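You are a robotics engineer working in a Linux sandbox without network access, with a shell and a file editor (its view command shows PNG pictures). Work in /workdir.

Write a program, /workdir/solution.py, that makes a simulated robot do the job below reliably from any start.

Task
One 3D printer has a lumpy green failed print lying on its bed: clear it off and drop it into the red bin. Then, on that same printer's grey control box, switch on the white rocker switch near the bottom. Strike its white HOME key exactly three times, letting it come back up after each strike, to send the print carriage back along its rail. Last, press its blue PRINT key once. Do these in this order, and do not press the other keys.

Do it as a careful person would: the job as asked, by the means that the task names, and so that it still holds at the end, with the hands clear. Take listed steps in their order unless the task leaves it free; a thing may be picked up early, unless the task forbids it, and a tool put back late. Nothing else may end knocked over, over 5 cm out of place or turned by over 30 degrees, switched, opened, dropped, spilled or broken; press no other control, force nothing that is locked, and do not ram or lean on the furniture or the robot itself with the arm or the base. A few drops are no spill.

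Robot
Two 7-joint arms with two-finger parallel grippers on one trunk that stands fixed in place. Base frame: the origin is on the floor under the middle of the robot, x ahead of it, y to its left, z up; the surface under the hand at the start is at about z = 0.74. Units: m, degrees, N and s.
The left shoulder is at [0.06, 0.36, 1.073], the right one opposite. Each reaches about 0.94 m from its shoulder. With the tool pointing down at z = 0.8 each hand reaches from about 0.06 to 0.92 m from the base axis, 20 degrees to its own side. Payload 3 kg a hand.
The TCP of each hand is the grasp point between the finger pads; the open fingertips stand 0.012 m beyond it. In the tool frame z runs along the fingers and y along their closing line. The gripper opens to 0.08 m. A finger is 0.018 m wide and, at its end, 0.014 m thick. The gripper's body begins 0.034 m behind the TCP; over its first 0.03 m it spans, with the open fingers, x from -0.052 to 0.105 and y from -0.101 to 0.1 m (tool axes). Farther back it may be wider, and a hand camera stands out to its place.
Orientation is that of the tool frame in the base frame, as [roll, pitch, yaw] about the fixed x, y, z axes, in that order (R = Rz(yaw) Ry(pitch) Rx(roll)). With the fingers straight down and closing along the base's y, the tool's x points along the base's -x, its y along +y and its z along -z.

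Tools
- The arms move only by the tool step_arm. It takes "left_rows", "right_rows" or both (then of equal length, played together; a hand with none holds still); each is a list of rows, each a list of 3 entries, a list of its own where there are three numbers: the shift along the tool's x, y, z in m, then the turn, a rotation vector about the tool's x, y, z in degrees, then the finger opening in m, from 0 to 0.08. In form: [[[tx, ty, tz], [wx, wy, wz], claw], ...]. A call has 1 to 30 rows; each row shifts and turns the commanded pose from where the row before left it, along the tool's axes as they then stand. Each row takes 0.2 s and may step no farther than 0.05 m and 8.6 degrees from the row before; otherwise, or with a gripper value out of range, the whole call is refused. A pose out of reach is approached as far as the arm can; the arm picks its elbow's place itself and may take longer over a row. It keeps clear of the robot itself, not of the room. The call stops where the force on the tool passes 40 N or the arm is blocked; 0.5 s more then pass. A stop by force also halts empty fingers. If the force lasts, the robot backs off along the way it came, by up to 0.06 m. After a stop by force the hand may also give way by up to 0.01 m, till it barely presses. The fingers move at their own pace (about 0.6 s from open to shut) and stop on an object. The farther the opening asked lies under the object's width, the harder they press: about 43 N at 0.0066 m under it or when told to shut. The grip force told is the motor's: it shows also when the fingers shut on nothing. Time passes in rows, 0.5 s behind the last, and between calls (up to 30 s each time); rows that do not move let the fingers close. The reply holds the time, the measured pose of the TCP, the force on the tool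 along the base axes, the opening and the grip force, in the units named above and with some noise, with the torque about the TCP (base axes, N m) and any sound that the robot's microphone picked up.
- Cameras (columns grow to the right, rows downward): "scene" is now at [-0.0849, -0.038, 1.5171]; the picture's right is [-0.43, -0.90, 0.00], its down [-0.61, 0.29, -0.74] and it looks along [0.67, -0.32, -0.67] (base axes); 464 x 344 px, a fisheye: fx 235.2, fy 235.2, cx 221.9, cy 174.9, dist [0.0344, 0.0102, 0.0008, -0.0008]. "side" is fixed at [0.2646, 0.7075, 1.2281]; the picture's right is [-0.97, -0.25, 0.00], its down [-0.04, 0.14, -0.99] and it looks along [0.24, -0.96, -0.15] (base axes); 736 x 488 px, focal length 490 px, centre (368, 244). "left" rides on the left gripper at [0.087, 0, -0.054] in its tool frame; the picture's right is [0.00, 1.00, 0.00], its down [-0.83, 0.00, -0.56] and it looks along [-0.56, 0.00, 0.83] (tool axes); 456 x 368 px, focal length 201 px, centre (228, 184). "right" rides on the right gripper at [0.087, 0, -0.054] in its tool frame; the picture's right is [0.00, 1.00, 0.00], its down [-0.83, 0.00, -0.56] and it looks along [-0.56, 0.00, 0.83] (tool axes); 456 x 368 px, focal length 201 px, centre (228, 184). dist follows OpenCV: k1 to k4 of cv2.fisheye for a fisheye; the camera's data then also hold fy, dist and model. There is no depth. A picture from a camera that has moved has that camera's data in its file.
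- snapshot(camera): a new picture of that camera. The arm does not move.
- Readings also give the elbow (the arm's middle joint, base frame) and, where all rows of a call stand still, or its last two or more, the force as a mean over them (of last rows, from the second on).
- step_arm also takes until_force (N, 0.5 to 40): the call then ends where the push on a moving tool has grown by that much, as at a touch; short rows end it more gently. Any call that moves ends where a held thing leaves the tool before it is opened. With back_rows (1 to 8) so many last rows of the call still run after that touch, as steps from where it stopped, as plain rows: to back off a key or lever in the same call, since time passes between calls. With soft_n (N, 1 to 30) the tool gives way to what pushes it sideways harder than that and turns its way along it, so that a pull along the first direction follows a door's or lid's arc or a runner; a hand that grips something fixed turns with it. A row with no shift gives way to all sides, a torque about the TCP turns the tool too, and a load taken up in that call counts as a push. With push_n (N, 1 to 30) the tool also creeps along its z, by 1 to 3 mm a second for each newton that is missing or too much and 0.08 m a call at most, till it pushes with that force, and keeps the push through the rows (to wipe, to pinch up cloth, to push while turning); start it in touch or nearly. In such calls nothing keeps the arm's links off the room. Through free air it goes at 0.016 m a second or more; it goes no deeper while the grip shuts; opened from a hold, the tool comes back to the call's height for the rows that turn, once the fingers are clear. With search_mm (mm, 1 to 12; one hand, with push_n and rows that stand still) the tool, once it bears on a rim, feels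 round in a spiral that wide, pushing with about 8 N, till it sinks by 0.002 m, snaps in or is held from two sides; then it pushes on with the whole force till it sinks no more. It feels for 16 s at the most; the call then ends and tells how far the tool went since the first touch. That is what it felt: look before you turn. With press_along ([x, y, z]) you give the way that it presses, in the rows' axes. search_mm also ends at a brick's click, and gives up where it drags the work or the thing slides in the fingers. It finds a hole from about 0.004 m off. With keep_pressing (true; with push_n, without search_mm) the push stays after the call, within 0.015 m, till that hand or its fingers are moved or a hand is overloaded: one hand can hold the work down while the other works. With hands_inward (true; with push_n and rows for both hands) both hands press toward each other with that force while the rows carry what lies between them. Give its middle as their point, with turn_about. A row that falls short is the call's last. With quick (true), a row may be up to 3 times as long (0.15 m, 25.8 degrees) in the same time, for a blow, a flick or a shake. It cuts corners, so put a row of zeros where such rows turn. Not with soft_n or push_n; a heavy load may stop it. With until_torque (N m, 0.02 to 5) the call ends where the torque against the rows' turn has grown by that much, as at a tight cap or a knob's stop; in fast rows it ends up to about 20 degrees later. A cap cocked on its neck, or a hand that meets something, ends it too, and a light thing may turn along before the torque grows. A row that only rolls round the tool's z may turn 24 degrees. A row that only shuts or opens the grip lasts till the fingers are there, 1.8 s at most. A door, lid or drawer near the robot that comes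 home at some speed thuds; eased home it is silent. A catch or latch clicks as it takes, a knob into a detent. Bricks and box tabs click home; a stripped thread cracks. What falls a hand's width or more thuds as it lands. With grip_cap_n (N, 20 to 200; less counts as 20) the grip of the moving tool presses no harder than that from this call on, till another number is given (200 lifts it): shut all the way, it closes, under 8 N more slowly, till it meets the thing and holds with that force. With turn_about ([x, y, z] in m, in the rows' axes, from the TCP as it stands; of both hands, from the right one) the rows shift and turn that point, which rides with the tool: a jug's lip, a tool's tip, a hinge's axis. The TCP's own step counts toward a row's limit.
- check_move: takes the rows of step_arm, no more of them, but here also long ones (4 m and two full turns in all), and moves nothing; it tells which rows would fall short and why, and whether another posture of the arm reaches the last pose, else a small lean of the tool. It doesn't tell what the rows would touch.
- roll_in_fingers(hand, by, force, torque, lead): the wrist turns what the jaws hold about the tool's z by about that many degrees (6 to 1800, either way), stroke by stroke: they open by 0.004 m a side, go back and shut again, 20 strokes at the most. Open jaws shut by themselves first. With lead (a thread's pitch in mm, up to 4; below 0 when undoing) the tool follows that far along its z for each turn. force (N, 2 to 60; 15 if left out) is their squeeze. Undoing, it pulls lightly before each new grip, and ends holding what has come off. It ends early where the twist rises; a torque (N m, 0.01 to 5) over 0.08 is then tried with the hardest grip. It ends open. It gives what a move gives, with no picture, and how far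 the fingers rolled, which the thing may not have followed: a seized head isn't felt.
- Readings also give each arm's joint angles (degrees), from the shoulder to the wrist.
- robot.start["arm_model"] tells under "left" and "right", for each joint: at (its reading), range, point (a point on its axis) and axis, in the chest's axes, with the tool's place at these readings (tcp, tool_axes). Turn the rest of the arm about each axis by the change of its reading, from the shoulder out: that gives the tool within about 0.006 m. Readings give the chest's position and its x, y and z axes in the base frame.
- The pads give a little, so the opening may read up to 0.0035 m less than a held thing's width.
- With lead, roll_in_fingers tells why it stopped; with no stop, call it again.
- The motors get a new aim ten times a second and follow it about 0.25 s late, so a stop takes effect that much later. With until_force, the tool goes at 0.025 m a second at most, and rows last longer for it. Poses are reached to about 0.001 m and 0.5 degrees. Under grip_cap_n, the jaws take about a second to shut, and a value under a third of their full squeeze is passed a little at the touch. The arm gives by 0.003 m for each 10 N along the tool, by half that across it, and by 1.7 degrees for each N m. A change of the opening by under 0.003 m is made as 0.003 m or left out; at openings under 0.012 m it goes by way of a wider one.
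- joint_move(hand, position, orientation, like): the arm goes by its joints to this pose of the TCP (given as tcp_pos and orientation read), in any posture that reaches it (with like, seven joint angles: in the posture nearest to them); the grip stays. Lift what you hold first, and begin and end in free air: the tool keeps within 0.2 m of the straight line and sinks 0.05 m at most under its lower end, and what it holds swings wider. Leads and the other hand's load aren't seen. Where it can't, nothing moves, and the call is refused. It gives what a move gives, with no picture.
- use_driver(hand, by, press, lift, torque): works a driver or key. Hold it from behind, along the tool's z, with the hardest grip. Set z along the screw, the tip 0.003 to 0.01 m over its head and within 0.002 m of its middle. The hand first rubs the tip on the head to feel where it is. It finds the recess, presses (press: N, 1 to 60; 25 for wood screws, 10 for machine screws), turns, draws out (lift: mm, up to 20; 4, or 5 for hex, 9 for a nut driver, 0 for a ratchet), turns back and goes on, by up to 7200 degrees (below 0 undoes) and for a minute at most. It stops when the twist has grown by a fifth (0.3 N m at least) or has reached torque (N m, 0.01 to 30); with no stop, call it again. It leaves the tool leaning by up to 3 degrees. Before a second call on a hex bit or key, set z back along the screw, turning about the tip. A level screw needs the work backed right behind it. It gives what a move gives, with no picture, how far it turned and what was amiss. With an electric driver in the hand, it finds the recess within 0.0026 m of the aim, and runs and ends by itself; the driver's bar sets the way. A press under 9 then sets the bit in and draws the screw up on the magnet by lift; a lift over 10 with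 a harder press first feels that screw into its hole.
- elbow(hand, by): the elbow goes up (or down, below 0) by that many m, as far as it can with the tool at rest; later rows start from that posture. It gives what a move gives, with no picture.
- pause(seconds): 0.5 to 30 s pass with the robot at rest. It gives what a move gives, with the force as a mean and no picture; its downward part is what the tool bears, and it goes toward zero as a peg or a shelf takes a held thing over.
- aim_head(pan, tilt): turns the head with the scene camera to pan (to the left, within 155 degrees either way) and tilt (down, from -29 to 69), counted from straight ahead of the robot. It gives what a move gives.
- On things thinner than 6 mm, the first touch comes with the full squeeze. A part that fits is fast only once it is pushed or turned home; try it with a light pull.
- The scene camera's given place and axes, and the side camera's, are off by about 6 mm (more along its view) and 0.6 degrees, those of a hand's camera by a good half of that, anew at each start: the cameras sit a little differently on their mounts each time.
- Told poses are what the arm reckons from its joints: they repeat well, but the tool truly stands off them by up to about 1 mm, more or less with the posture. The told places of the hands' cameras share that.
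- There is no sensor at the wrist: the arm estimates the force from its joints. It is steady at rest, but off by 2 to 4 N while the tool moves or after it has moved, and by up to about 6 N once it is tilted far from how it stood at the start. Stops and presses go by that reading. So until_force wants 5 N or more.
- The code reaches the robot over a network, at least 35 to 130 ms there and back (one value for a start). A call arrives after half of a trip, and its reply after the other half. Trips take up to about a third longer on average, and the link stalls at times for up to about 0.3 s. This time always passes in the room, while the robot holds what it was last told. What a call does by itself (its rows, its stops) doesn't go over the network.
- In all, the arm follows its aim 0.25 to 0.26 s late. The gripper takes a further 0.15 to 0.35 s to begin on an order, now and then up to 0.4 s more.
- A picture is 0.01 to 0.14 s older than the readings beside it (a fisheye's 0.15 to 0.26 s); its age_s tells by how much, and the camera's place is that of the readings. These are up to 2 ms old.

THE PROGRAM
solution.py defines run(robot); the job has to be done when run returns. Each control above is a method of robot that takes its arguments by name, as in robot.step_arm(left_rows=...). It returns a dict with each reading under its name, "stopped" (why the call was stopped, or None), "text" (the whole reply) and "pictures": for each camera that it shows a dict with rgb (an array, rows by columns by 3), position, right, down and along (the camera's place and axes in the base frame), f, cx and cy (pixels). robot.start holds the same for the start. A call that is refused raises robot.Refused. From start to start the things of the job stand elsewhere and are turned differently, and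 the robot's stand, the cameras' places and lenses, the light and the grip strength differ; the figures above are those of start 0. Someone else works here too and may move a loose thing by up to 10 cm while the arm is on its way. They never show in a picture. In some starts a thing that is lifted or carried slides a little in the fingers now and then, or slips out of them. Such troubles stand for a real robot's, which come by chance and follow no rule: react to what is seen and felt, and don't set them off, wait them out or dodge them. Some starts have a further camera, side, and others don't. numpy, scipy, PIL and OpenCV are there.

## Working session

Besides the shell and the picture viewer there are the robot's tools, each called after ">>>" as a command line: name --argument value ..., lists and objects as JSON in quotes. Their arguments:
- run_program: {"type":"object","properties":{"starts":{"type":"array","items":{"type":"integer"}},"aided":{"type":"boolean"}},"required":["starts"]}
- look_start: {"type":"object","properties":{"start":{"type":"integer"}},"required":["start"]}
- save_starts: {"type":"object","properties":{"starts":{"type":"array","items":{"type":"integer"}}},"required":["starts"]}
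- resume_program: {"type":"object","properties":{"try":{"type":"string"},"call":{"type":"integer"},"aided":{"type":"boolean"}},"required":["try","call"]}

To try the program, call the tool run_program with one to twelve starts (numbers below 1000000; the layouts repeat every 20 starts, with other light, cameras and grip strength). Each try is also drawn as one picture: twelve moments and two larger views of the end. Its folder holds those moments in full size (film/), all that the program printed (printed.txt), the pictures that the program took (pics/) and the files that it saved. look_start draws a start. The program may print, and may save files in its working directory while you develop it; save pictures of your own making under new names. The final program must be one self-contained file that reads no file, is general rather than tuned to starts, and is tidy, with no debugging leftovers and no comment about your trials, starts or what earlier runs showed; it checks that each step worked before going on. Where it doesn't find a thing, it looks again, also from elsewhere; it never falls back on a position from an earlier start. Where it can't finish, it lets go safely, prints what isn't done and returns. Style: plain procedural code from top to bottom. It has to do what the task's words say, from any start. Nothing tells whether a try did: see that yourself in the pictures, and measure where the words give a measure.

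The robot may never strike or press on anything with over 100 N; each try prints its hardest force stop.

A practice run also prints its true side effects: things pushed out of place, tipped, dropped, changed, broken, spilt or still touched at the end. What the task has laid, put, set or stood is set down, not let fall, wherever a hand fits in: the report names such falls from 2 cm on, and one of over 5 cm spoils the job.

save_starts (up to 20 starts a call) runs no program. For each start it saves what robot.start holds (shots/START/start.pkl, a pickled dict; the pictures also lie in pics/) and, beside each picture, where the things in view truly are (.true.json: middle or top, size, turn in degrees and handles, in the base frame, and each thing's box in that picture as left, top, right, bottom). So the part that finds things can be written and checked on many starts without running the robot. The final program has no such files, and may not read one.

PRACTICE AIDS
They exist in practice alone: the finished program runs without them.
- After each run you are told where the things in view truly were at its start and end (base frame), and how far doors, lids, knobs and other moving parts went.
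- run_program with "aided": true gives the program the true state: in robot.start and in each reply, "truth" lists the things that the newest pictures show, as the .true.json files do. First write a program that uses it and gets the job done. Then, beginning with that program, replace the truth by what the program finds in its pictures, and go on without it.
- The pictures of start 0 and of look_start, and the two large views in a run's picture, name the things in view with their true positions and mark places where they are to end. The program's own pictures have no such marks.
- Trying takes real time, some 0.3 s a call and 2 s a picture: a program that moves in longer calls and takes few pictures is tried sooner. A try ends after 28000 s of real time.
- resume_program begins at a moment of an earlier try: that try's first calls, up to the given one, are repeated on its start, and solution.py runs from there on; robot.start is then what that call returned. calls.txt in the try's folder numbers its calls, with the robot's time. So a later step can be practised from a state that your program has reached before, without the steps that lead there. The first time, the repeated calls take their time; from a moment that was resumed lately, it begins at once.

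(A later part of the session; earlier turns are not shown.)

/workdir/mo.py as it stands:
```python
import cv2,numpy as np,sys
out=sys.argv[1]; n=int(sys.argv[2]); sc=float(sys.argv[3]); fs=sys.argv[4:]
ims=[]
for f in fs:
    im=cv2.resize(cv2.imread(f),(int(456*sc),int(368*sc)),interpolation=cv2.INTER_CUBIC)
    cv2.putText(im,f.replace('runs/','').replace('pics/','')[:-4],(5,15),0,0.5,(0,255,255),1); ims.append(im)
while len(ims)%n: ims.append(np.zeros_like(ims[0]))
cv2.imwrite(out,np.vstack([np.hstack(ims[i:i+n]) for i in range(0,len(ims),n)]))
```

>>> run_program --starts '[1,2,3,4,5,6]' --aided true

```text
start 1: the program ran to its end; ended at 40 s after 35 calls; force stops 0; side effects: none; picture: runs/010_start1/film.png
truly, at the start (base frame, m): failed print middle [0.604, -0.129, 0.848], turned -45.0 degrees; failed bin middle [0.492, -0.011, 0.77], turned -45.0 degrees; near printer power switch middle [0.701, 0.123, 0.875], turned to -7.0 degrees (shut -7.0, open 7.0); near printer home button middle [0.703, 0.119, 1.1], slid to -0.0 (shut 0.0, open 0.003); near printer print button middle [0.703, 0.119, 1.15], slid to -0.0 (shut 0.0, open 0.003); printed knob middle [0.801, 0.15, 1.224], turned -70.0 degrees; near printer load button middle [0.703, 0.119, 1.05], slid to -0.0 (shut 0.0, open 0.003); near printer heat button middle [0.703, 0.119, 1.0], slid to -0.0 (shut 0.0, open 0.003)
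truly, at the end (base frame, m): failed print middle [0.485, 0.037, 0.758], turned -138.0 degrees; failed bin middle [0.492, -0.011, 0.77], turned -45.0 degrees; near printer power switch middle [0.701, 0.123, 0.875], turned to -7.0 degrees (shut -7.0, open 7.0); near printer home button middle [0.703, 0.119, 1.1], slid to -0.0 (shut 0.0, open 0.003); near printer print button middle [0.703, 0.119, 1.15], slid to -0.0 (shut 0.0, open 0.003); near printer heat button middle [0.703, 0.119, 1.0], slid to -0.0 (shut 0.0, open 0.003); near printer load button middle [0.703, 0.119, 1.05], slid to -0.0 (shut 0.0, open 0.003); failed print middle [0.437, 0.003, 0.755], turned -38.0 degrees; failed print middle [0.436, -0.071, 0.755], turned -42.0 degrees; failed print middle [0.398, -0.033, 0.755], turned -48.0 degrees; build sheet middle [0.65, -0.186, 0.835], turned -91.0 degrees; near printer bed middle [0.659, -0.186, 0.825], slid to 0.0 (shut -0.01, open 0.2); near printer gantry middle [0.778, -0.188, 0.945], slid to -0.0 (shut 0.0, open 0.2); near printer guide tube middle [0.814, -0.297, 1.101]; near printer print head middle [0.754, -0.245, 0.933], slid to 0.2 (shut 0.0, open 0.3); near printer cable loom middle [0.892, -0.118, 1.005]
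truly, parts that move: near printer power switch turns from -7 (shut) to 7 (open) degrees: -7 at the start, -7 to -7 on the way, -7 at the end; near printer home button slides from 0 (shut) to 3 (open) mm: -0 at the start, -0 to -0 on the way, -0 at the end; near printer print button slides from 0 (shut) to 3 (open) mm: -0 at the start, -0 to -0 on the way, -0 at the end; near printer load button slides from 0 (shut) to 3 (open) mm: -0 at the start, -0 to -0 on the way, -0 at the end; near printer heat button slides from 0 (shut) to 3 (open) mm: -0 at the start, -0 to -0 on the way, -0 at the end; near printer bed slides from -10 (shut) to 200 (open) mm: -0 at the start, -0 to -0 on the way, 0 at the end; near printer gantry slides from 0 (shut) to 200 (open) mm: -0 at the start, -0 to -0 on the way, -0 at the end; near printer print head slides from 0 (shut) to 300 (open) mm: 200 at the start, 200 to 200 on the way, 200 at the end
start 1.2 [0.4554, -0.168, 1.3728] print [ 0.604 -0.129  0.848] bin [ 0.492 -0.011  0.77 ] 0.08 0.0 None 
A 6.1 [0.4735, -0.079, 1.1199] print [ 0.604 -0.129  0.848] bin [ 0.492 -0.011  0.77 ] 0.08 0.1 None 
B 7.9 [0.5055, -0.1884, 1.0198] print [ 0.604 -0.129  0.848] bin [ 0.492 -0.011  0.77 ] 0.08 0.2 None 
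C 9.7 [0.5842, -0.1292, 0.9205] print [ 0.604 -0.129  0.848] bin [ 0.492 -0.011  0.77 ] 0.08 0.0 None 
D 13.6 [0.5964, -0.1286, 0.877] print [ 0.604 -0.129  0.848] bin [ 0.492 -0.011  0.77 ] 0.08 0.1 None 
E 15.6 [0.6034, -0.1297, 0.8538] print [ 0.604 -0.129  0.848] bin [ 0.492 -0.011  0.77 ] 0.08 0.0 None 
grip 17.6 [0.6033, -0.1297, 0.8538] print [ 0.604 -0.129  0.848] bin [ 0.492 -0.011  0.77 ] 0.0324 30.0 None 
F 18.9 [0.6038, -0.1294, 0.8838] print [ 0.605 -0.129  0.877] bin [ 0.492 -0.011  0.77 ] 0.032 29.9 None 
G 21.3 [0.4921, -0.0105, 0.8999] print [ 0.491 -0.01   0.893] bin [ 0.492 -0.011  0.77 ] 0.032 29.6 None 
H 22.5 [0.4728, 0.028, 0.8702] print [0.472 0.029 0.861] bin [ 0.492 -0.011  0.77 ] 0.0312 30.1 None 
low 24.3 [0.4713, 0.0295, 0.8195] print [0.47  0.03  0.811] bin [ 0.492 -0.011  0.77 ] 0.0312 29.6 None 
open 26.2 [0.4712, 0.0295, 0.8195] print [0.485 0.037 0.758] bin [ 0.492 -0.011  0.77 ] 0.0552 0.0 None 
I 28.0 [0.4929, -0.0109, 0.9804] print [0.485 0.037 0.758] bin [ 0.492 -0.011  0.77 ] 0.08 0.0 None

start 2: the program ran to its end; ended at 42 s after 35 calls; force stops 0; side effects: none; picture: runs/010_start2/film.png
truly, at the start (base frame, m): failed print middle [0.639, -0.165, 0.848], turned -45.0 degrees; failed bin middle [0.527, -0.046, 0.77], turned -45.0 degrees; near printer power switch middle [0.737, 0.087, 0.875], turned to -7.0 degrees (shut -7.0, open 7.0); near printer home button middle [0.738, 0.083, 1.1], slid to -0.0 (shut 0.0, open 0.003); near printer print button middle [0.738, 0.083, 1.15], slid to -0.0 (shut 0.0, open 0.003); printed knob middle [0.838, 0.086, 1.224], turned -70.0 degrees; near printer load button middle [0.738, 0.083, 1.05], slid to -0.0 (shut 0.0, open 0.003); near printer heat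 button middle [0.738, 0.083, 1.0], slid to -0.0 (shut 0.0, open 0.003)
truly, at the end (base frame, m): failed print middle [0.501, -0.001, 0.755], turned -73.0 degrees; failed bin middle [0.527, -0.046, 0.77], turned -45.0 degrees; near printer power switch middle [0.737, 0.087, 0.875], turned to -7.0 degrees (shut -7.0, open 7.0); near printer home button middle [0.738, 0.083, 1.1], slid to -0.0 (shut 0.0, open 0.003); near printer print button middle [0.738, 0.083, 1.15], slid to -0.0 (shut 0.0, open 0.003); near printer heat button middle [0.738, 0.083, 1.0], slid to -0.0 (shut 0.0, open 0.003); near printer load button middle [0.738, 0.083, 1.05], slid to -0.0 (shut 0.0, open 0.003); failed print middle [0.472, -0.032, 0.755], turned -38.0 degrees; failed print middle [0.471, -0.106, 0.755], turned -42.0 degrees; failed print middle [0.433, -0.069, 0.755], turned -48.0 degrees; build sheet middle [0.686, -0.221, 0.835], turned -91.0 degrees; near printer bed middle [0.695, -0.221, 0.825], slid to 0.0 (shut -0.01, open 0.2); near printer gantry middle [0.813, -0.223, 0.945], slid to -0.0 (shut 0.0, open 0.2); near printer cable loom middle [0.928, -0.153, 1.005]; printed knob middle [0.838, 0.086, 1.224], turned -70.0 degrees; near printer print head middle [0.789, -0.28, 0.933], slid to 0.2 (shut 0.0, open 0.3)
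truly, parts that move: near printer power switch turns from -7 (shut) to 7 (open) degrees: -7 at the start, -7 to -7 on the way, -7 at the end; near printer home button slides from 0 (shut) to 3 (open) mm: -0 at the start, -0 to -0 on the way, -0 at the end; near printer print button slides from 0 (shut) to 3 (open) mm: -0 at the start, -0 to -0 on the way, -0 at the end; near printer load button slides from 0 (shut) to 3 (open) mm: -0 at the start, -0 to -0 on the way, -0 at the end; near printer heat button slides from 0 (shut) to 3 (open) mm: -0 at the start, -0 to -0 on the way, -0 at the end; near printer bed slides from -10 (shut) to 200 (open) mm: -0 at the start, -0 to -0 on the way, 0 at the end; near printer gantry slides from 0 (shut) to 200 (open) mm: -0 at the start, -0 to -0 on the way, -0 at the end; near printer print head slides from 0 (shut) to 300 (open) mm: 200 at the start, 200 to 200 on the way, 200 at the end
start 1.3 [0.4406, -0.2033, 1.3747] print [ 0.639 -0.165  0.848] bin [ 0.527 -0.046  0.77 ] 0.08 0.1 None 
A 6.8 [0.5099, -0.1153, 1.1197] print [ 0.639 -0.165  0.848] bin [ 0.527 -0.046  0.77 ] 0.08 0.0 None 
B 8.7 [0.5394, -0.2246, 1.0197] print [ 0.639 -0.165  0.848] bin [ 0.527 -0.046  0.77 ] 0.08 0.1 None 
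C 10.6 [0.6196, -0.1645, 0.9214] print [ 0.639 -0.165  0.848] bin [ 0.527 -0.046  0.77 ] 0.08 0.0 None 
D 14.7 [0.6311, -0.1653, 0.8765] print [ 0.639 -0.165  0.848] bin [ 0.527 -0.046  0.77 ] 0.08 0.0 None 
E 16.6 [0.6393, -0.1656, 0.8544] print [ 0.639 -0.165  0.848] bin [ 0.527 -0.046  0.77 ] 0.08 0.0 None 
grip 18.9 [0.6392, -0.1656, 0.8543] print [ 0.639 -0.165  0.849] bin [ 0.527 -0.046  0.77 ] 0.0319 43.4 None 
F 20.3 [0.6399, -0.1653, 0.8843] print [ 0.64  -0.165  0.879] bin [ 0.527 -0.046  0.77 ] 0.0319 43.5 None 
G 22.8 [0.5268, -0.0459, 0.8992] print [ 0.525 -0.044  0.894] bin [ 0.527 -0.046  0.77 ] 0.0319 42.6 None 
H 24.1 [0.5072, -0.0056, 0.87] print [ 0.506 -0.004  0.864] bin [ 0.527 -0.046  0.77 ] 0.0319 42.5 None 
low 26.0 [0.5066, -0.0063, 0.8202] print [ 0.505 -0.005  0.814] bin [ 0.527 -0.046  0.77 ] 0.0319 42.8 None 
open 27.8 [0.5066, -0.0064, 0.8201] print [ 0.501 -0.001  0.755] bin [ 0.527 -0.046  0.77 ] 0.0549 0.1 None 
I 29.6 [0.5269, -0.0456, 0.9804] print [ 0.501 -0.001  0.755] bin [ 0.527 -0.046  0.77 ] 0.0797 0.1 None

start 3: the program ran to its end; ended at 39 s after 35 calls; force stops 0; side effects: none; picture: runs/010_start3/film.png
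truly, at the start (base frame, m): failed print middle [0.639, -0.094, 0.848], turned -45.0 degrees; failed bin middle [0.528, 0.046, 0.77], turned -56.0 degrees; near printer power switch middle [0.737, 0.158, 0.875], turned to -7.0 degrees (shut -7.0, open 7.0); near printer home button middle [0.738, 0.154, 1.1], slid to -0.0 (shut 0.0, open 0.003); near printer print button middle [0.738, 0.154, 1.15], slid to -0.0 (shut 0.0, open 0.003); near printer load button middle [0.738, 0.154, 1.05], slid to -0.0 (shut 0.0, open 0.003); printed knob middle [0.852, 0.202, 1.224], turned -71.0 degrees; near printer heat button middle [0.738, 0.154, 1.0], slid to -0.0 (shut 0.0, open 0.003)
truly, at the end (base frame, m): failed print middle [0.506, 0.091, 0.755], turned -85.0 degrees; failed bin middle [0.528, 0.046, 0.77], turned -56.0 degrees; near printer power switch middle [0.737, 0.158, 0.875], turned to -7.0 degrees (shut -7.0, open 7.0); near printer home button middle [0.738, 0.154, 1.1], slid to -0.0 (shut 0.0, open 0.003); near printer print button middle [0.738, 0.154, 1.15], slid to -0.0 (shut 0.0, open 0.003); near printer heat button middle [0.738, 0.154, 1.0], slid to -0.0 (shut 0.0, open 0.003); near printer load button middle [0.738, 0.154, 1.05], slid to -0.0 (shut 0.0, open 0.003); failed print middle [0.476, 0.072, 0.755], turned -49.0 degrees; failed print middle [0.461, -0.001, 0.755], turned -53.0 degrees; failed print middle [0.431, 0.043, 0.755], turned -59.0 degrees; build sheet middle [0.686, -0.15, 0.835], turned -91.0 degrees; near printer bed middle [0.695, -0.151, 0.825], slid to -0.0 (shut -0.01, open 0.2); near printer gantry middle [0.813, -0.152, 0.945], slid to -0.0 (shut 0.0, open 0.2); near printer cable loom middle [0.928, -0.082, 1.005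]; near printer print head middle [0.789, -0.21, 0.933], slid to 0.2 (shut 0.0, open 0.3); printed knob middle [0.852, 0.202, 1.224], turned -71.0 degrees
truly, parts that move: near printer power switch turns from -7 (shut) to 7 (open) degrees: -7 at the start, -7 to -7 on the way, -7 at the end; near printer home button slides from 0 (shut) to 3 (open) mm: -0 at the start, -0 to -0 on the way, -0 at the end; near printer print button slides from 0 (shut) to 3 (open) mm: -0 at the start, -0 to -0 on the way, -0 at the end; near printer load button slides from 0 (shut) to 3 (open) mm: -0 at the start, -0 to -0 on the way, -0 at the end; near printer heat button slides from 0 (shut) to 3 (open) mm: -0 at the start, -0 to -0 on the way, -0 at the end; near printer bed slides from -10 (shut) to 200 (open) mm: -0 at the start, -0 to -0 on the way, -0 at the end; near printer gantry slides from 0 (shut) to 200 (open) mm: -0 at the start, -0 to -0 on the way, -0 at the end; near printer print head slides from 0 (shut) to 300 (open) mm: 200 at the start, 200 to 200 on the way, 200 at the end
start 1.2 [0.4728, -0.1094, 1.3219] print [ 0.639 -0.094  0.848] bin [0.528 0.046 0.77 ] 0.0799 0.1 None 
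A 5.3 [0.5094, -0.043, 1.1193] print [ 0.639 -0.094  0.848] bin [0.528 0.046 0.77 ] 0.0799 0.1 None 
B 7.1 [0.539, -0.1542, 1.0211] print [ 0.639 -0.094  0.848] bin [0.528 0.046 0.77 ] 0.0799 0.1 None 
C 8.7 [0.6192, -0.094, 0.9207] print [ 0.639 -0.094  0.848] bin [0.528 0.046 0.77 ] 0.0799 0.2 None 
D 12.6 [0.6316, -0.0942, 0.8766] print [ 0.639 -0.094  0.848] bin [0.528 0.046 0.77 ] 0.0799 0.1 None 
E 14.4 [0.6393, -0.0937, 0.8536] print [ 0.639 -0.094  0.848] bin [0.528 0.046 0.77 ] 0.0799 0.0 None 
grip 16.6 [0.6392, -0.094, 0.8538] print [ 0.639 -0.094  0.848] bin [0.528 0.046 0.77 ] 0.032 41.6 None 
F 17.9 [0.6392, -0.0944, 0.8835] print [ 0.639 -0.094  0.878] bin [0.528 0.046 0.77 ] 0.032 42.1 None 
G 20.3 [0.5286, 0.0462, 0.9008] print [0.528 0.047 0.896] bin [0.528 0.046 0.77 ] 0.032 42.2 None 
H 21.5 [0.5083, 0.0858, 0.8693] print [0.507 0.087 0.864] bin [0.528 0.046 0.77 ] 0.032 41.5 None 
low 23.1 [0.5078, 0.0862, 0.8207] print [0.507 0.087 0.815] bin [0.528 0.046 0.77 ] 0.032 42.2 None 
open 24.9 [0.5077, 0.0861, 0.8205] print [0.506 0.091 0.755] bin [0.528 0.046 0.77 ] 0.0551 0.0 None 
I 26.6 [0.5272, 0.0465, 0.9801] print [0.506 0.091 0.755] bin [0.528 0.046 0.77 ] 0.0799 0.0 None

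start 4: the program ran to its end; ended at 42 s after 35 calls; force stops 0; side effects: none; picture: runs/010_start4/film.png
truly, at the start (base frame, m): failed print middle [0.569, -0.165, 0.848], turned -45.0 degrees; failed bin middle [0.406, -0.107, 0.77], turned -8.0 degrees; near printer power switch middle [0.666, 0.087, 0.875], turned to -7.0 degrees (shut -7.0, open 7.0); near printer home button middle [0.668, 0.083, 1.1], slid to -0.0 (shut 0.0, open 0.003); near printer print button middle [0.668, 0.083, 1.15], slid to -0.0 (shut 0.0, open 0.003); near printer guide tube middle [0.778, -0.332, 1.101]; printed knob middle [0.738, 0.087, 1.224], turned -71.0 degrees; near printer load button middle [0.668, 0.083, 1.05], slid to -0.0 (shut 0.0, open 0.003); filament coil middle [0.889, -0.409, 1.126], turned -90.0 degrees; near printer gantry middle [0.742, -0.223, 0.945], slid to -0.0 (shut 0.0, open 0.2); near printer print head middle [0.718, -0.28, 0.933], slid to 0.2 (shut 0.0, open 0.3)
truly, at the end (base frame, m): failed print middle [0.37, -0.043, 0.755], turned -87.0 degrees; failed bin middle [0.406, -0.107, 0.77], turned -8.0 degrees; near printer power switch middle [0.666, 0.087, 0.875], turned to -7.0 degrees (shut -7.0, open 7.0); near printer home button middle [0.668, 0.083, 1.1], slid to -0.0 (shut 0.0, open 0.003); near printer print button middle [0.668, 0.083, 1.15], slid to -0.0 (shut 0.0, open 0.003); near printer heat button middle [0.668, 0.083, 1.0], slid to -0.0 (shut 0.0, open 0.003); near printer load button middle [0.668, 0.083, 1.05], slid to -0.0 (shut 0.0, open 0.003); build sheet middle [0.615, -0.221, 0.835], turned -91.0 degrees; near printer bed middle [0.624, -0.221, 0.825], slid to 0.0 (shut -0.01,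 open 0.2); near printer guide tube middle [0.778, -0.332, 1.101]; failed print middle [0.352, -0.129, 0.755], turned -1.0 degrees; near printer print head middle [0.718, -0.28, 0.933], slid to 0.2 (shut 0.0, open 0.3); failed print middle [0.395, -0.189, 0.755], turned -5.0 degrees; near printer gantry middle [0.742, -0.223, 0.945], slid to -0.0 (shut 0.0, open 0.2); printed knob middle [0.738, 0.087, 1.224], turned -71.0 degrees; failed print middle [0.343, -0.181, 0.755], turned -11.0 degrees
truly, parts that move: near printer power switch turns from -7 (shut) to 7 (open) degrees: -7 at the start, -7 to -7 on the way, -7 at the end; near printer home button slides from 0 (shut) to 3 (open) mm: -0 at the start, -0 to -0 on the way, -0 at the end; near printer print button slides from 0 (shut) to 3 (open) mm: -0 at the start, -0 to -0 on the way, -0 at the end; near printer load button slides from 0 (shut) to 3 (open) mm: -0 at the start, -0 to -0 on the way, -0 at the end; near printer gantry slides from 0 (shut) to 200 (open) mm: -0 at the start, -0 to -0 on the way, -0 at the end; near printer print head slides from 0 (shut) to 300 (open) mm: 200 at the start, 200 to 200 on the way, 200 at the end; near printer heat button slides from 0 (shut) to 3 (open) mm: -0 at the start, -0 to -0 on the way, -0 at the end; near printer bed slides from -10 (shut) to 200 (open) mm: -0 at the start, -0 to -0 on the way, 0 at the end
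start 1.2 [0.5614, -0.2602, 1.338] print [ 0.569 -0.165  0.848] bin [ 0.406 -0.107  0.77 ] 0.08 0.1 None 
A 7.0 [0.4385, -0.1138, 1.1197] print [ 0.569 -0.165  0.848] bin [ 0.406 -0.107  0.77 ] 0.08 0.0 None 
B 8.9 [0.4701, -0.2252, 1.0198] print [ 0.569 -0.165  0.848] bin [ 0.406 -0.107  0.77 ] 0.08 0.1 None 
C 10.7 [0.549, -0.1641, 0.9204] print [ 0.569 -0.165  0.848] bin [ 0.406 -0.107  0.77 ] 0.08 0.1 None 
D 14.9 [0.5609, -0.1654, 0.8775] print [ 0.569 -0.165  0.848] bin [ 0.406 -0.107  0.77 ] 0.08 0.1 None 
E 17.0 [0.5693, -0.1647, 0.8544] print [ 0.569 -0.165  0.848] bin [ 0.406 -0.107  0.77 ] 0.08 0.1 None 
grip 19.6 [0.569, -0.1647, 0.8541] print [ 0.569 -0.165  0.848] bin [ 0.406 -0.107  0.77 ] 0.0326 23.6 None 
F 21.0 [0.5692, -0.1644, 0.8846] print [ 0.569 -0.165  0.879] bin [ 0.406 -0.107  0.77 ] 0.0326 23.7 None 
G 23.6 [0.4054, -0.1076, 0.8999] print [ 0.404 -0.106  0.89 ] bin [ 0.406 -0.107  0.77 ] 0.0314 23.8 None 
H 24.9 [0.3861, -0.0671, 0.87] print [ 0.385 -0.066  0.86 ] bin [ 0.406 -0.107  0.77 ] 0.0314 24.1 None 
low 26.9 [0.3853, -0.0671, 0.8196] print [ 0.384 -0.066  0.81 ] bin [ 0.406 -0.107  0.77 ] 0.0314 24.0 None 
open 28.7 [0.3861, -0.067, 0.8196] print [ 0.37  -0.043  0.755] bin [ 0.406 -0.107  0.77 ] 0.0554 0.0 None 
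I 30.5 [0.4061, -0.107, 0.9802] print [ 0.37  -0.043  0.755] bin [ 0.406 -0.107  0.77 ] 0.08 0.1 None

start 5: the program ran to its end; ended at 39 s after 35 calls; force stops 0; side effects: none; picture: runs/010_start5/film.png
truly, at the start (base frame, m): failed print middle [0.569, -0.094, 0.848], turned -45.0 degrees; failed bin middle [0.457, 0.024, 0.77], turned -45.0 degrees; near printer power switch middle [0.666, 0.158, 0.875], turned to -7.0 degrees (shut -7.0, open 7.0); near printer home button middle [0.668, 0.154, 1.1], slid to -0.0 (shut 0.0, open 0.003); near printer print button middle [0.668, 0.154, 1.15], slid to -0.0 (shut 0.0, open 0.003); printed knob middle [0.732, 0.192, 1.224], turned -70.0 degrees; near printer load button middle [0.668, 0.154, 1.05], slid to -0.0 (shut 0.0, open 0.003); near printer guide tube middle [0.778, -0.261, 1.101]; near printer heat button middle [0.668, 0.154, 1.0], slid to -0.0 (shut 0.0, open 0.003)
truly, at the end (base frame, m): failed print middle [0.421, 0.077, 0.758], turned -153.0 degrees; failed bin middle [0.457, 0.024, 0.77], turned -45.0 degrees; near printer power switch middle [0.666, 0.158, 0.875], turned to -7.0 degrees (shut -7.0, open 7.0); near printer home button middle [0.668, 0.154, 1.1], slid to -0.0 (shut 0.0, open 0.003); near printer print button middle [0.668, 0.154, 1.15], slid to -0.0 (shut 0.0, open 0.003); near printer heat button middle [0.668, 0.154, 1.0], slid to -0.0 (shut 0.0, open 0.003); near printer load button middle [0.668, 0.154, 1.05], slid to -0.0 (shut 0.0, open 0.003); failed print middle [0.401, 0.039, 0.755], turned -38.0 degrees; failed print middle [0.4, -0.036, 0.755], turned -42.0 degrees; failed print middle [0.363, 0.002, 0.755], turned -48.0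 degrees; build sheet middle [0.615, -0.15, 0.835], turned -91.0 degrees; near printer bed middle [0.624, -0.151, 0.825], slid to 0.0 (shut -0.01, open 0.2); near printer guide tube middle [0.778, -0.261, 1.101]; near printer gantry middle [0.742, -0.152, 0.945], slid to -0.0 (shut 0.0, open 0.2); near printer print head middle [0.718, -0.21, 0.933], slid to 0.2 (shut 0.0, open 0.3); printed knob middle [0.732, 0.192, 1.224], turned -70.0 degrees
truly, parts that move: near printer power switch turns from -7 (shut) to 7 (open) degrees: -7 at the start, -7 to -7 on the way, -7 at the end; near printer home button slides from 0 (shut) to 3 (open) mm: -0 at the start, -0 to -0 on the way, -0 at the end; near printer print button slides from 0 (shut) to 3 (open) mm: -0 at the start, -0 to -0 on the way, -0 at the end; near printer load button slides from 0 (shut) to 3 (open) mm: -0 at the start, -0 to -0 on the way, -0 at the end; near printer heat button slides from 0 (shut) to 3 (open) mm: -0 at the start, -0 to -0 on the way, -0 at the end; near printer bed slides from -10 (shut) to 200 (open) mm: -0 at the start, -0 to -0 on the way, 0 at the end; near printer gantry slides from 0 (shut) to 200 (open) mm: -0 at the start, -0 to -0 on the way, -0 at the end; near printer print head slides from 0 (shut) to 300 (open) mm: 200 at the start, 200 to 200 on the way, 200 at the end
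start 1.2 [0.4779, -0.0836, 1.316] print [ 0.569 -0.094  0.848] bin [0.457 0.024 0.77 ] 0.0799 0.1 None 
A 5.1 [0.4391, -0.0444, 1.1204] print [ 0.569 -0.094  0.848] bin [0.457 0.024 0.77 ] 0.0799 0.0 None 
B 6.9 [0.4693, -0.1545, 1.0199] print [ 0.569 -0.094  0.848] bin [0.457 0.024 0.77 ] 0.0799 0.1 None 
C 8.7 [0.5489, -0.0937, 0.9197] print [ 0.569 -0.094  0.848] bin [0.457 0.024 0.77 ] 0.0799 0.1 None 
D 12.6 [0.5617, -0.0938, 0.8777] print [ 0.569 -0.094  0.848] bin [0.457 0.024 0.77 ] 0.0799 0.1 None 
E 14.6 [0.569, -0.0938, 0.8538] print [ 0.569 -0.094  0.848] bin [0.457 0.024 0.77 ] 0.0799 0.0 None 
grip 16.8 [0.5691, -0.0939, 0.8538] print [ 0.568 -0.094  0.848] bin [0.457 0.024 0.77 ] 0.0319 42.9 None 
F 18.2 [0.569, -0.0942, 0.8837] print [ 0.569 -0.094  0.878] bin [0.457 0.024 0.77 ] 0.0319 43.0 None 
G 20.5 [0.4577, 0.0247, 0.9003] print [0.456 0.026 0.895] bin [0.457 0.024 0.77 ] 0.0319 43.0 None 
H 21.7 [0.4367, 0.0641, 0.8696] print [0.435 0.065 0.864] bin [0.457 0.024 0.77 ] 0.0319 43.2 None 
low 23.3 [0.4372, 0.0632, 0.8204] print [0.436 0.065 0.815] bin [0.457 0.024 0.77 ] 0.0319 42.6 None 
open 25.1 [0.4372, 0.0633, 0.8204] print [0.421 0.077 0.758] bin [0.457 0.024 0.77 ] 0.0549 0.0 None 
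I 26.8 [0.4573, 0.024, 0.98] print [0.421 0.077 0.758] bin [0.457 0.024 0.77 ] 0.0799 0.0 None

start 6: the program ran to its end; ended at 40 s after 35 calls; force stops 0; side effects: none; picture: runs/010_start6/film.png
truly, at the start (base frame, m): failed print middle [0.569, -0.165, 0.848], turned -45.0 degrees; failed bin middle [0.457, -0.046, 0.77], turned -45.0 degrees; near printer power switch middle [0.666, 0.087, 0.875], turned to -7.0 degrees (shut -7.0, open 7.0); near printer home button middle [0.668, 0.083, 1.1], slid to -0.0 (shut 0.0, open 0.003); near printer print button middle [0.668, 0.083, 1.15], slid to -0.0 (shut 0.0, open 0.003); near printer guide tube middle [0.778, -0.332, 1.101]; printed knob middle [0.776, 0.125, 1.224], turned -71.0 degrees; near printer load button middle [0.668, 0.083, 1.05], slid to -0.0 (shut 0.0, open 0.003); near printer gantry middle [0.742, -0.223, 0.945], slid to -0.0 (shut 0.0, open 0.2); near printer print head middle [0.718, -0.28, 0.933], slid to 0.2 (shut 0.0, open 0.3); filament coil middle [0.889, -0.409, 1.126], turned -90.0 degrees
truly, at the end (base frame, m): failed print middle [0.428, 0.006, 0.755], turned -84.0 degrees; failed bin middle [0.457, -0.046, 0.77], turned -45.0 degrees; near printer power switch middle [0.666, 0.087, 0.875], turned to -7.0 degrees (shut -7.0, open 7.0); near printer home button middle [0.668, 0.083, 1.1], slid to -0.0 (shut 0.0, open 0.003); near printer print button middle [0.668, 0.083, 1.15], slid to -0.0 (shut 0.0, open 0.003); near printer heat button middle [0.668, 0.083, 1.0], slid to -0.0 (shut 0.0, open 0.003); near printer load button middle [0.668, 0.083, 1.05], slid to -0.0 (shut 0.0, open 0.003); failed print middle [0.401, -0.032, 0.755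], turned -38.0 degrees; failed print middle [0.4, -0.106, 0.755], turned -42.0 degrees; failed print middle [0.363, -0.069, 0.755], turned -48.0 degrees; build sheet middle [0.615, -0.221, 0.835], turned -91.0 degrees; near printer bed middle [0.624, -0.221, 0.825], slid to 0.0 (shut -0.01, open 0.2); near printer guide tube middle [0.778, -0.332, 1.101]; near printer print head middle [0.718, -0.28, 0.933], slid to 0.2 (shut 0.0, open 0.3); near printer gantry middle [0.742, -0.223, 0.945], slid to -0.0 (shut 0.0, open 0.2); near printer cable loom middle [0.857, -0.153, 1.005]
truly, parts that move: near printer power switch turns from -7 (shut) to 7 (open) degrees: -7 at the start, -7 to -7 on the way, -7 at the end; near printer home button slides from 0 (shut) to 3 (open) mm: -0 at the start, -0 to -0 on the way, -0 at the end; near printer print button slides from 0 (shut) to 3 (open) mm: -0 at the start, -0 to -0 on the way, -0 at the end; near printer load button slides from 0 (shut) to 3 (open) mm: -0 at the start, -0 to -0 on the way, -0 at the end; near printer gantry slides from 0 (shut) to 200 (open) mm: -0 at the start, -0 to -0 on the way, -0 at the end; near printer print head slides from 0 (shut) to 300 (open) mm: 200 at the start, 200 to 200 on the way, 200 at the end; near printer heat button slides from 0 (shut) to 3 (open) mm: -0 at the start, -0 to -0 on the way, -0 at the end; near printer bed slides from -10 (shut) to 200 (open) mm: -0 at the start, -0 to -0 on the way, 0 at the end
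start 1.3 [0.5474, -0.2321, 1.3211] print [ 0.569 -0.165  0.848] bin [ 0.457 -0.046  0.77 ] 0.08 0.0 None 
A 6.2 [0.4385, -0.1149, 1.1212] print [ 0.569 -0.165  0.848] bin [ 0.457 -0.046  0.77 ] 0.08 0.0 None 
B 8.1 [0.4693, -0.2247, 1.0186] print [ 0.569 -0.165  0.848] bin [ 0.457 -0.046  0.77 ] 0.08 0.1 None 
C 9.8 [0.5501, -0.1648, 0.9212] print [ 0.569 -0.165  0.848] bin [ 0.457 -0.046  0.77 ] 0.08 0.0 None 
D 13.8 [0.5622, -0.1649, 0.8765] print [ 0.569 -0.165  0.848] bin [ 0.457 -0.046  0.77 ] 0.08 0.0 None 
E 15.7 [0.5689, -0.1658, 0.8549] print [ 0.569 -0.165  0.848] bin [ 0.457 -0.046  0.77 ] 0.08 0.1 None 
grip 18.1 [0.5689, -0.1659, 0.8546] print [ 0.569 -0.166  0.849] bin [ 0.457 -0.046  0.77 ] 0.032 35.3 None 
F 19.5 [0.5687, -0.1658, 0.8846] print [ 0.569 -0.166  0.879] bin [ 0.457 -0.046  0.77 ] 0.032 36.4 None 
G 21.9 [0.4574, -0.0467, 0.9002] print [ 0.456 -0.045  0.894] bin [ 0.457 -0.046  0.77 ] 0.032 36.0 None 
H 23.1 [0.4364, -0.0055, 0.8702] print [ 0.435 -0.004  0.864] bin [ 0.457 -0.046  0.77 ] 0.032 35.8 None 
low 25.0 [0.4373, -0.0053, 0.8194] print [ 0.436 -0.004  0.814] bin [ 0.457 -0.046  0.77 ] 0.032 36.0 None 
open 26.6 [0.4373, -0.0054, 0.8194] print [0.428 0.006 0.755] bin [ 0.457 -0.046  0.77 ] 0.055 0.1 None 
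I 28.3 [0.4571, -0.0465, 0.9803] print [0.428 0.006 0.755] bin [ 0.457 -0.046  0.77 ] 0.08 0.0 None
```

```bash
cd /workdir; ls runs/010_start1/pics/*.png | tr '\n' ' '; p=runs/010_start1/pics; python3 mo.py v/a.png 4 1.0 $(ls $p/*_right.png | tail -9) $(ls $p/*_left.png | tail -4 | head -3)
```

```text
runs/010_start1/pics/000_left.png runs/010_start1/pics/000_right.png runs/010_start1/pics/000_scene.png runs/010_start1/pics/000_side.png runs/010_start1/pics/002_scene.png runs/010_start1/pics/006_right.png runs/010_start1/pics/009_right.png runs/010_start1/pics/011_right.png runs/010_start1/pics/015_right.png runs/010_start1/pics/017_right.png runs/010_start1/pics/021_right.png runs/010_start1/pics/023_right.png runs/010_start1/pics/025_right.png runs/010_start1/pics/030_right.png runs/010_start1/pics/034_left.png runs/010_start1/pics/037_left.png runs/010_start1/pics/039_left.png runs/010_start1/pics/041_left.png 
```

View /workdir/v/a.png

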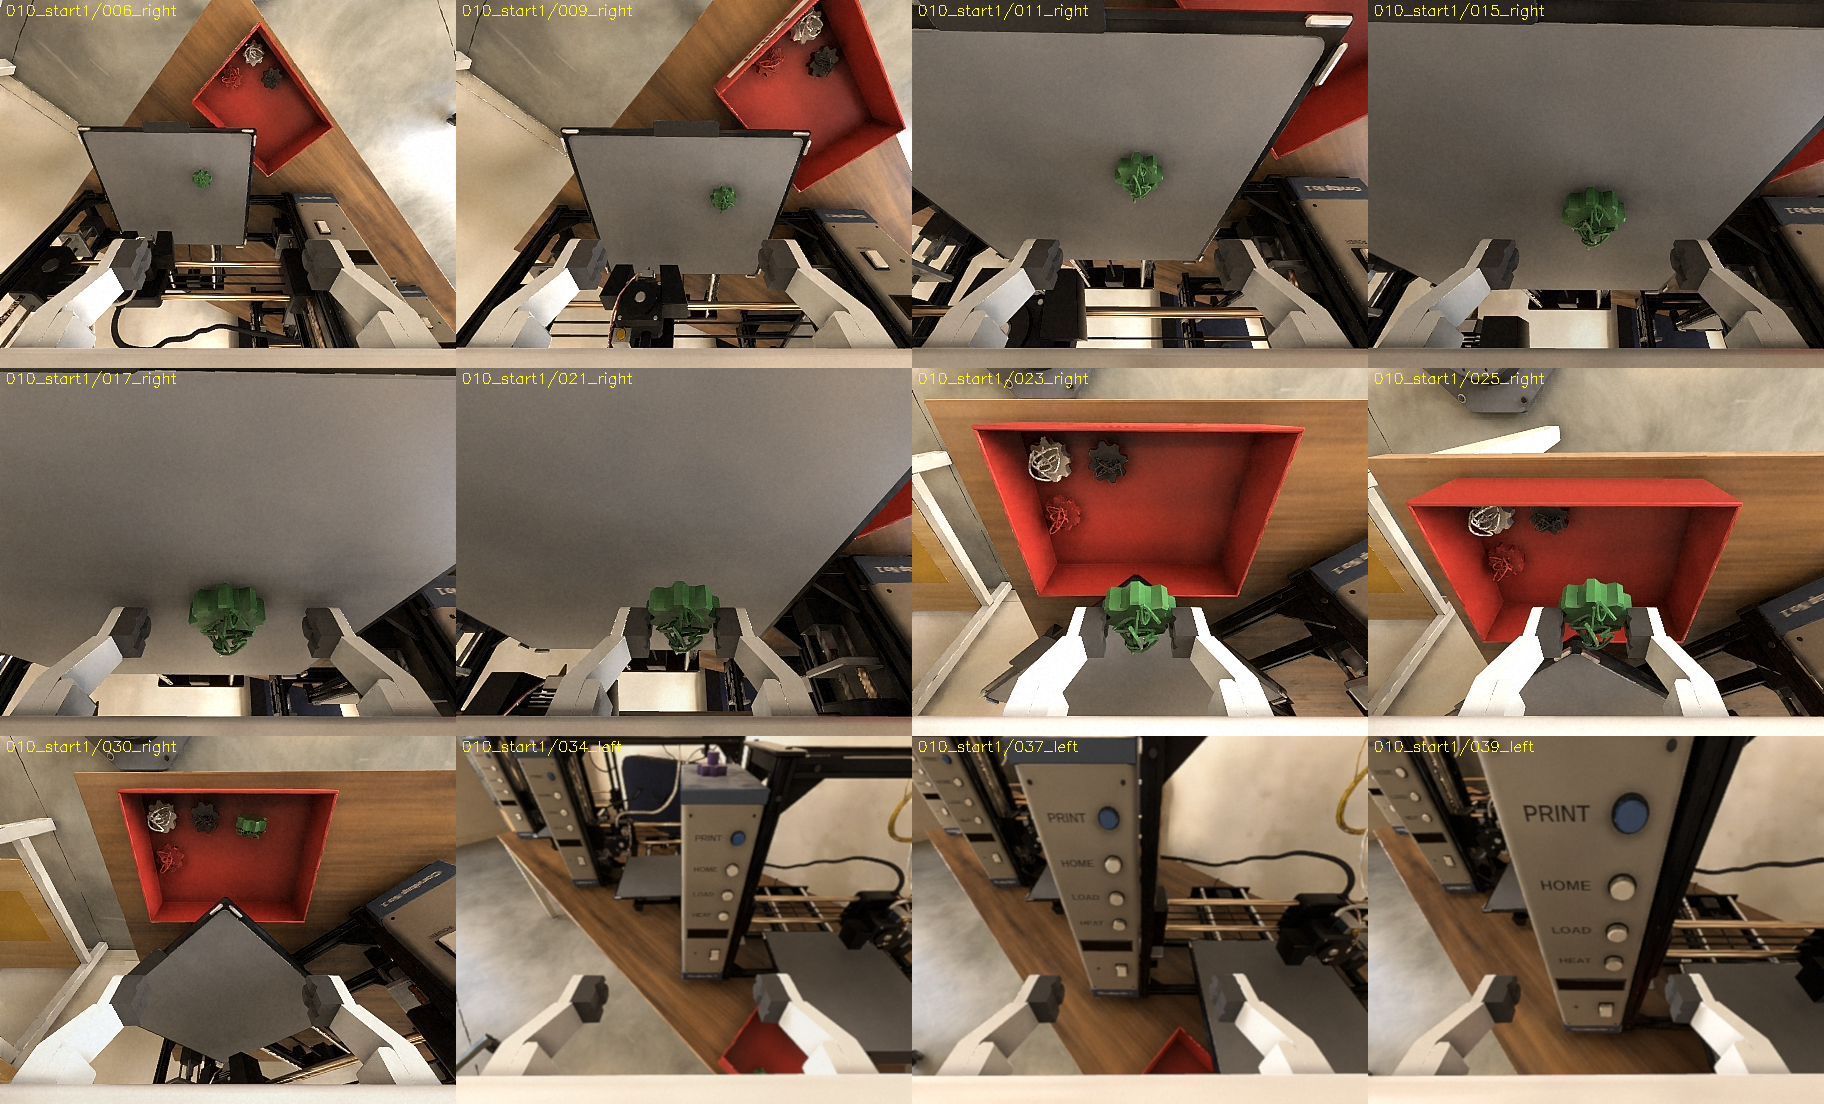

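```bash
cd /workdir; sed -i "s/^def rep(tag): print(tag,\(.*\))$/def rep(tag): print(tag,\1,file=open('rep.txt','a'))/" solution.py; grep -n "def rep" solution.py; cp solution.py collect1.py
```

```text
43:def rep(tag): print(tag,S['clock'],S['right_tcp_pos'],'print',tr('failed print'),'bin',tr('failed bin'),S['right_width'],S['right_grasp_force'],S['stopped'] and S['stopped'][:60],heard(S),file=open('rep.txt','a'))
```

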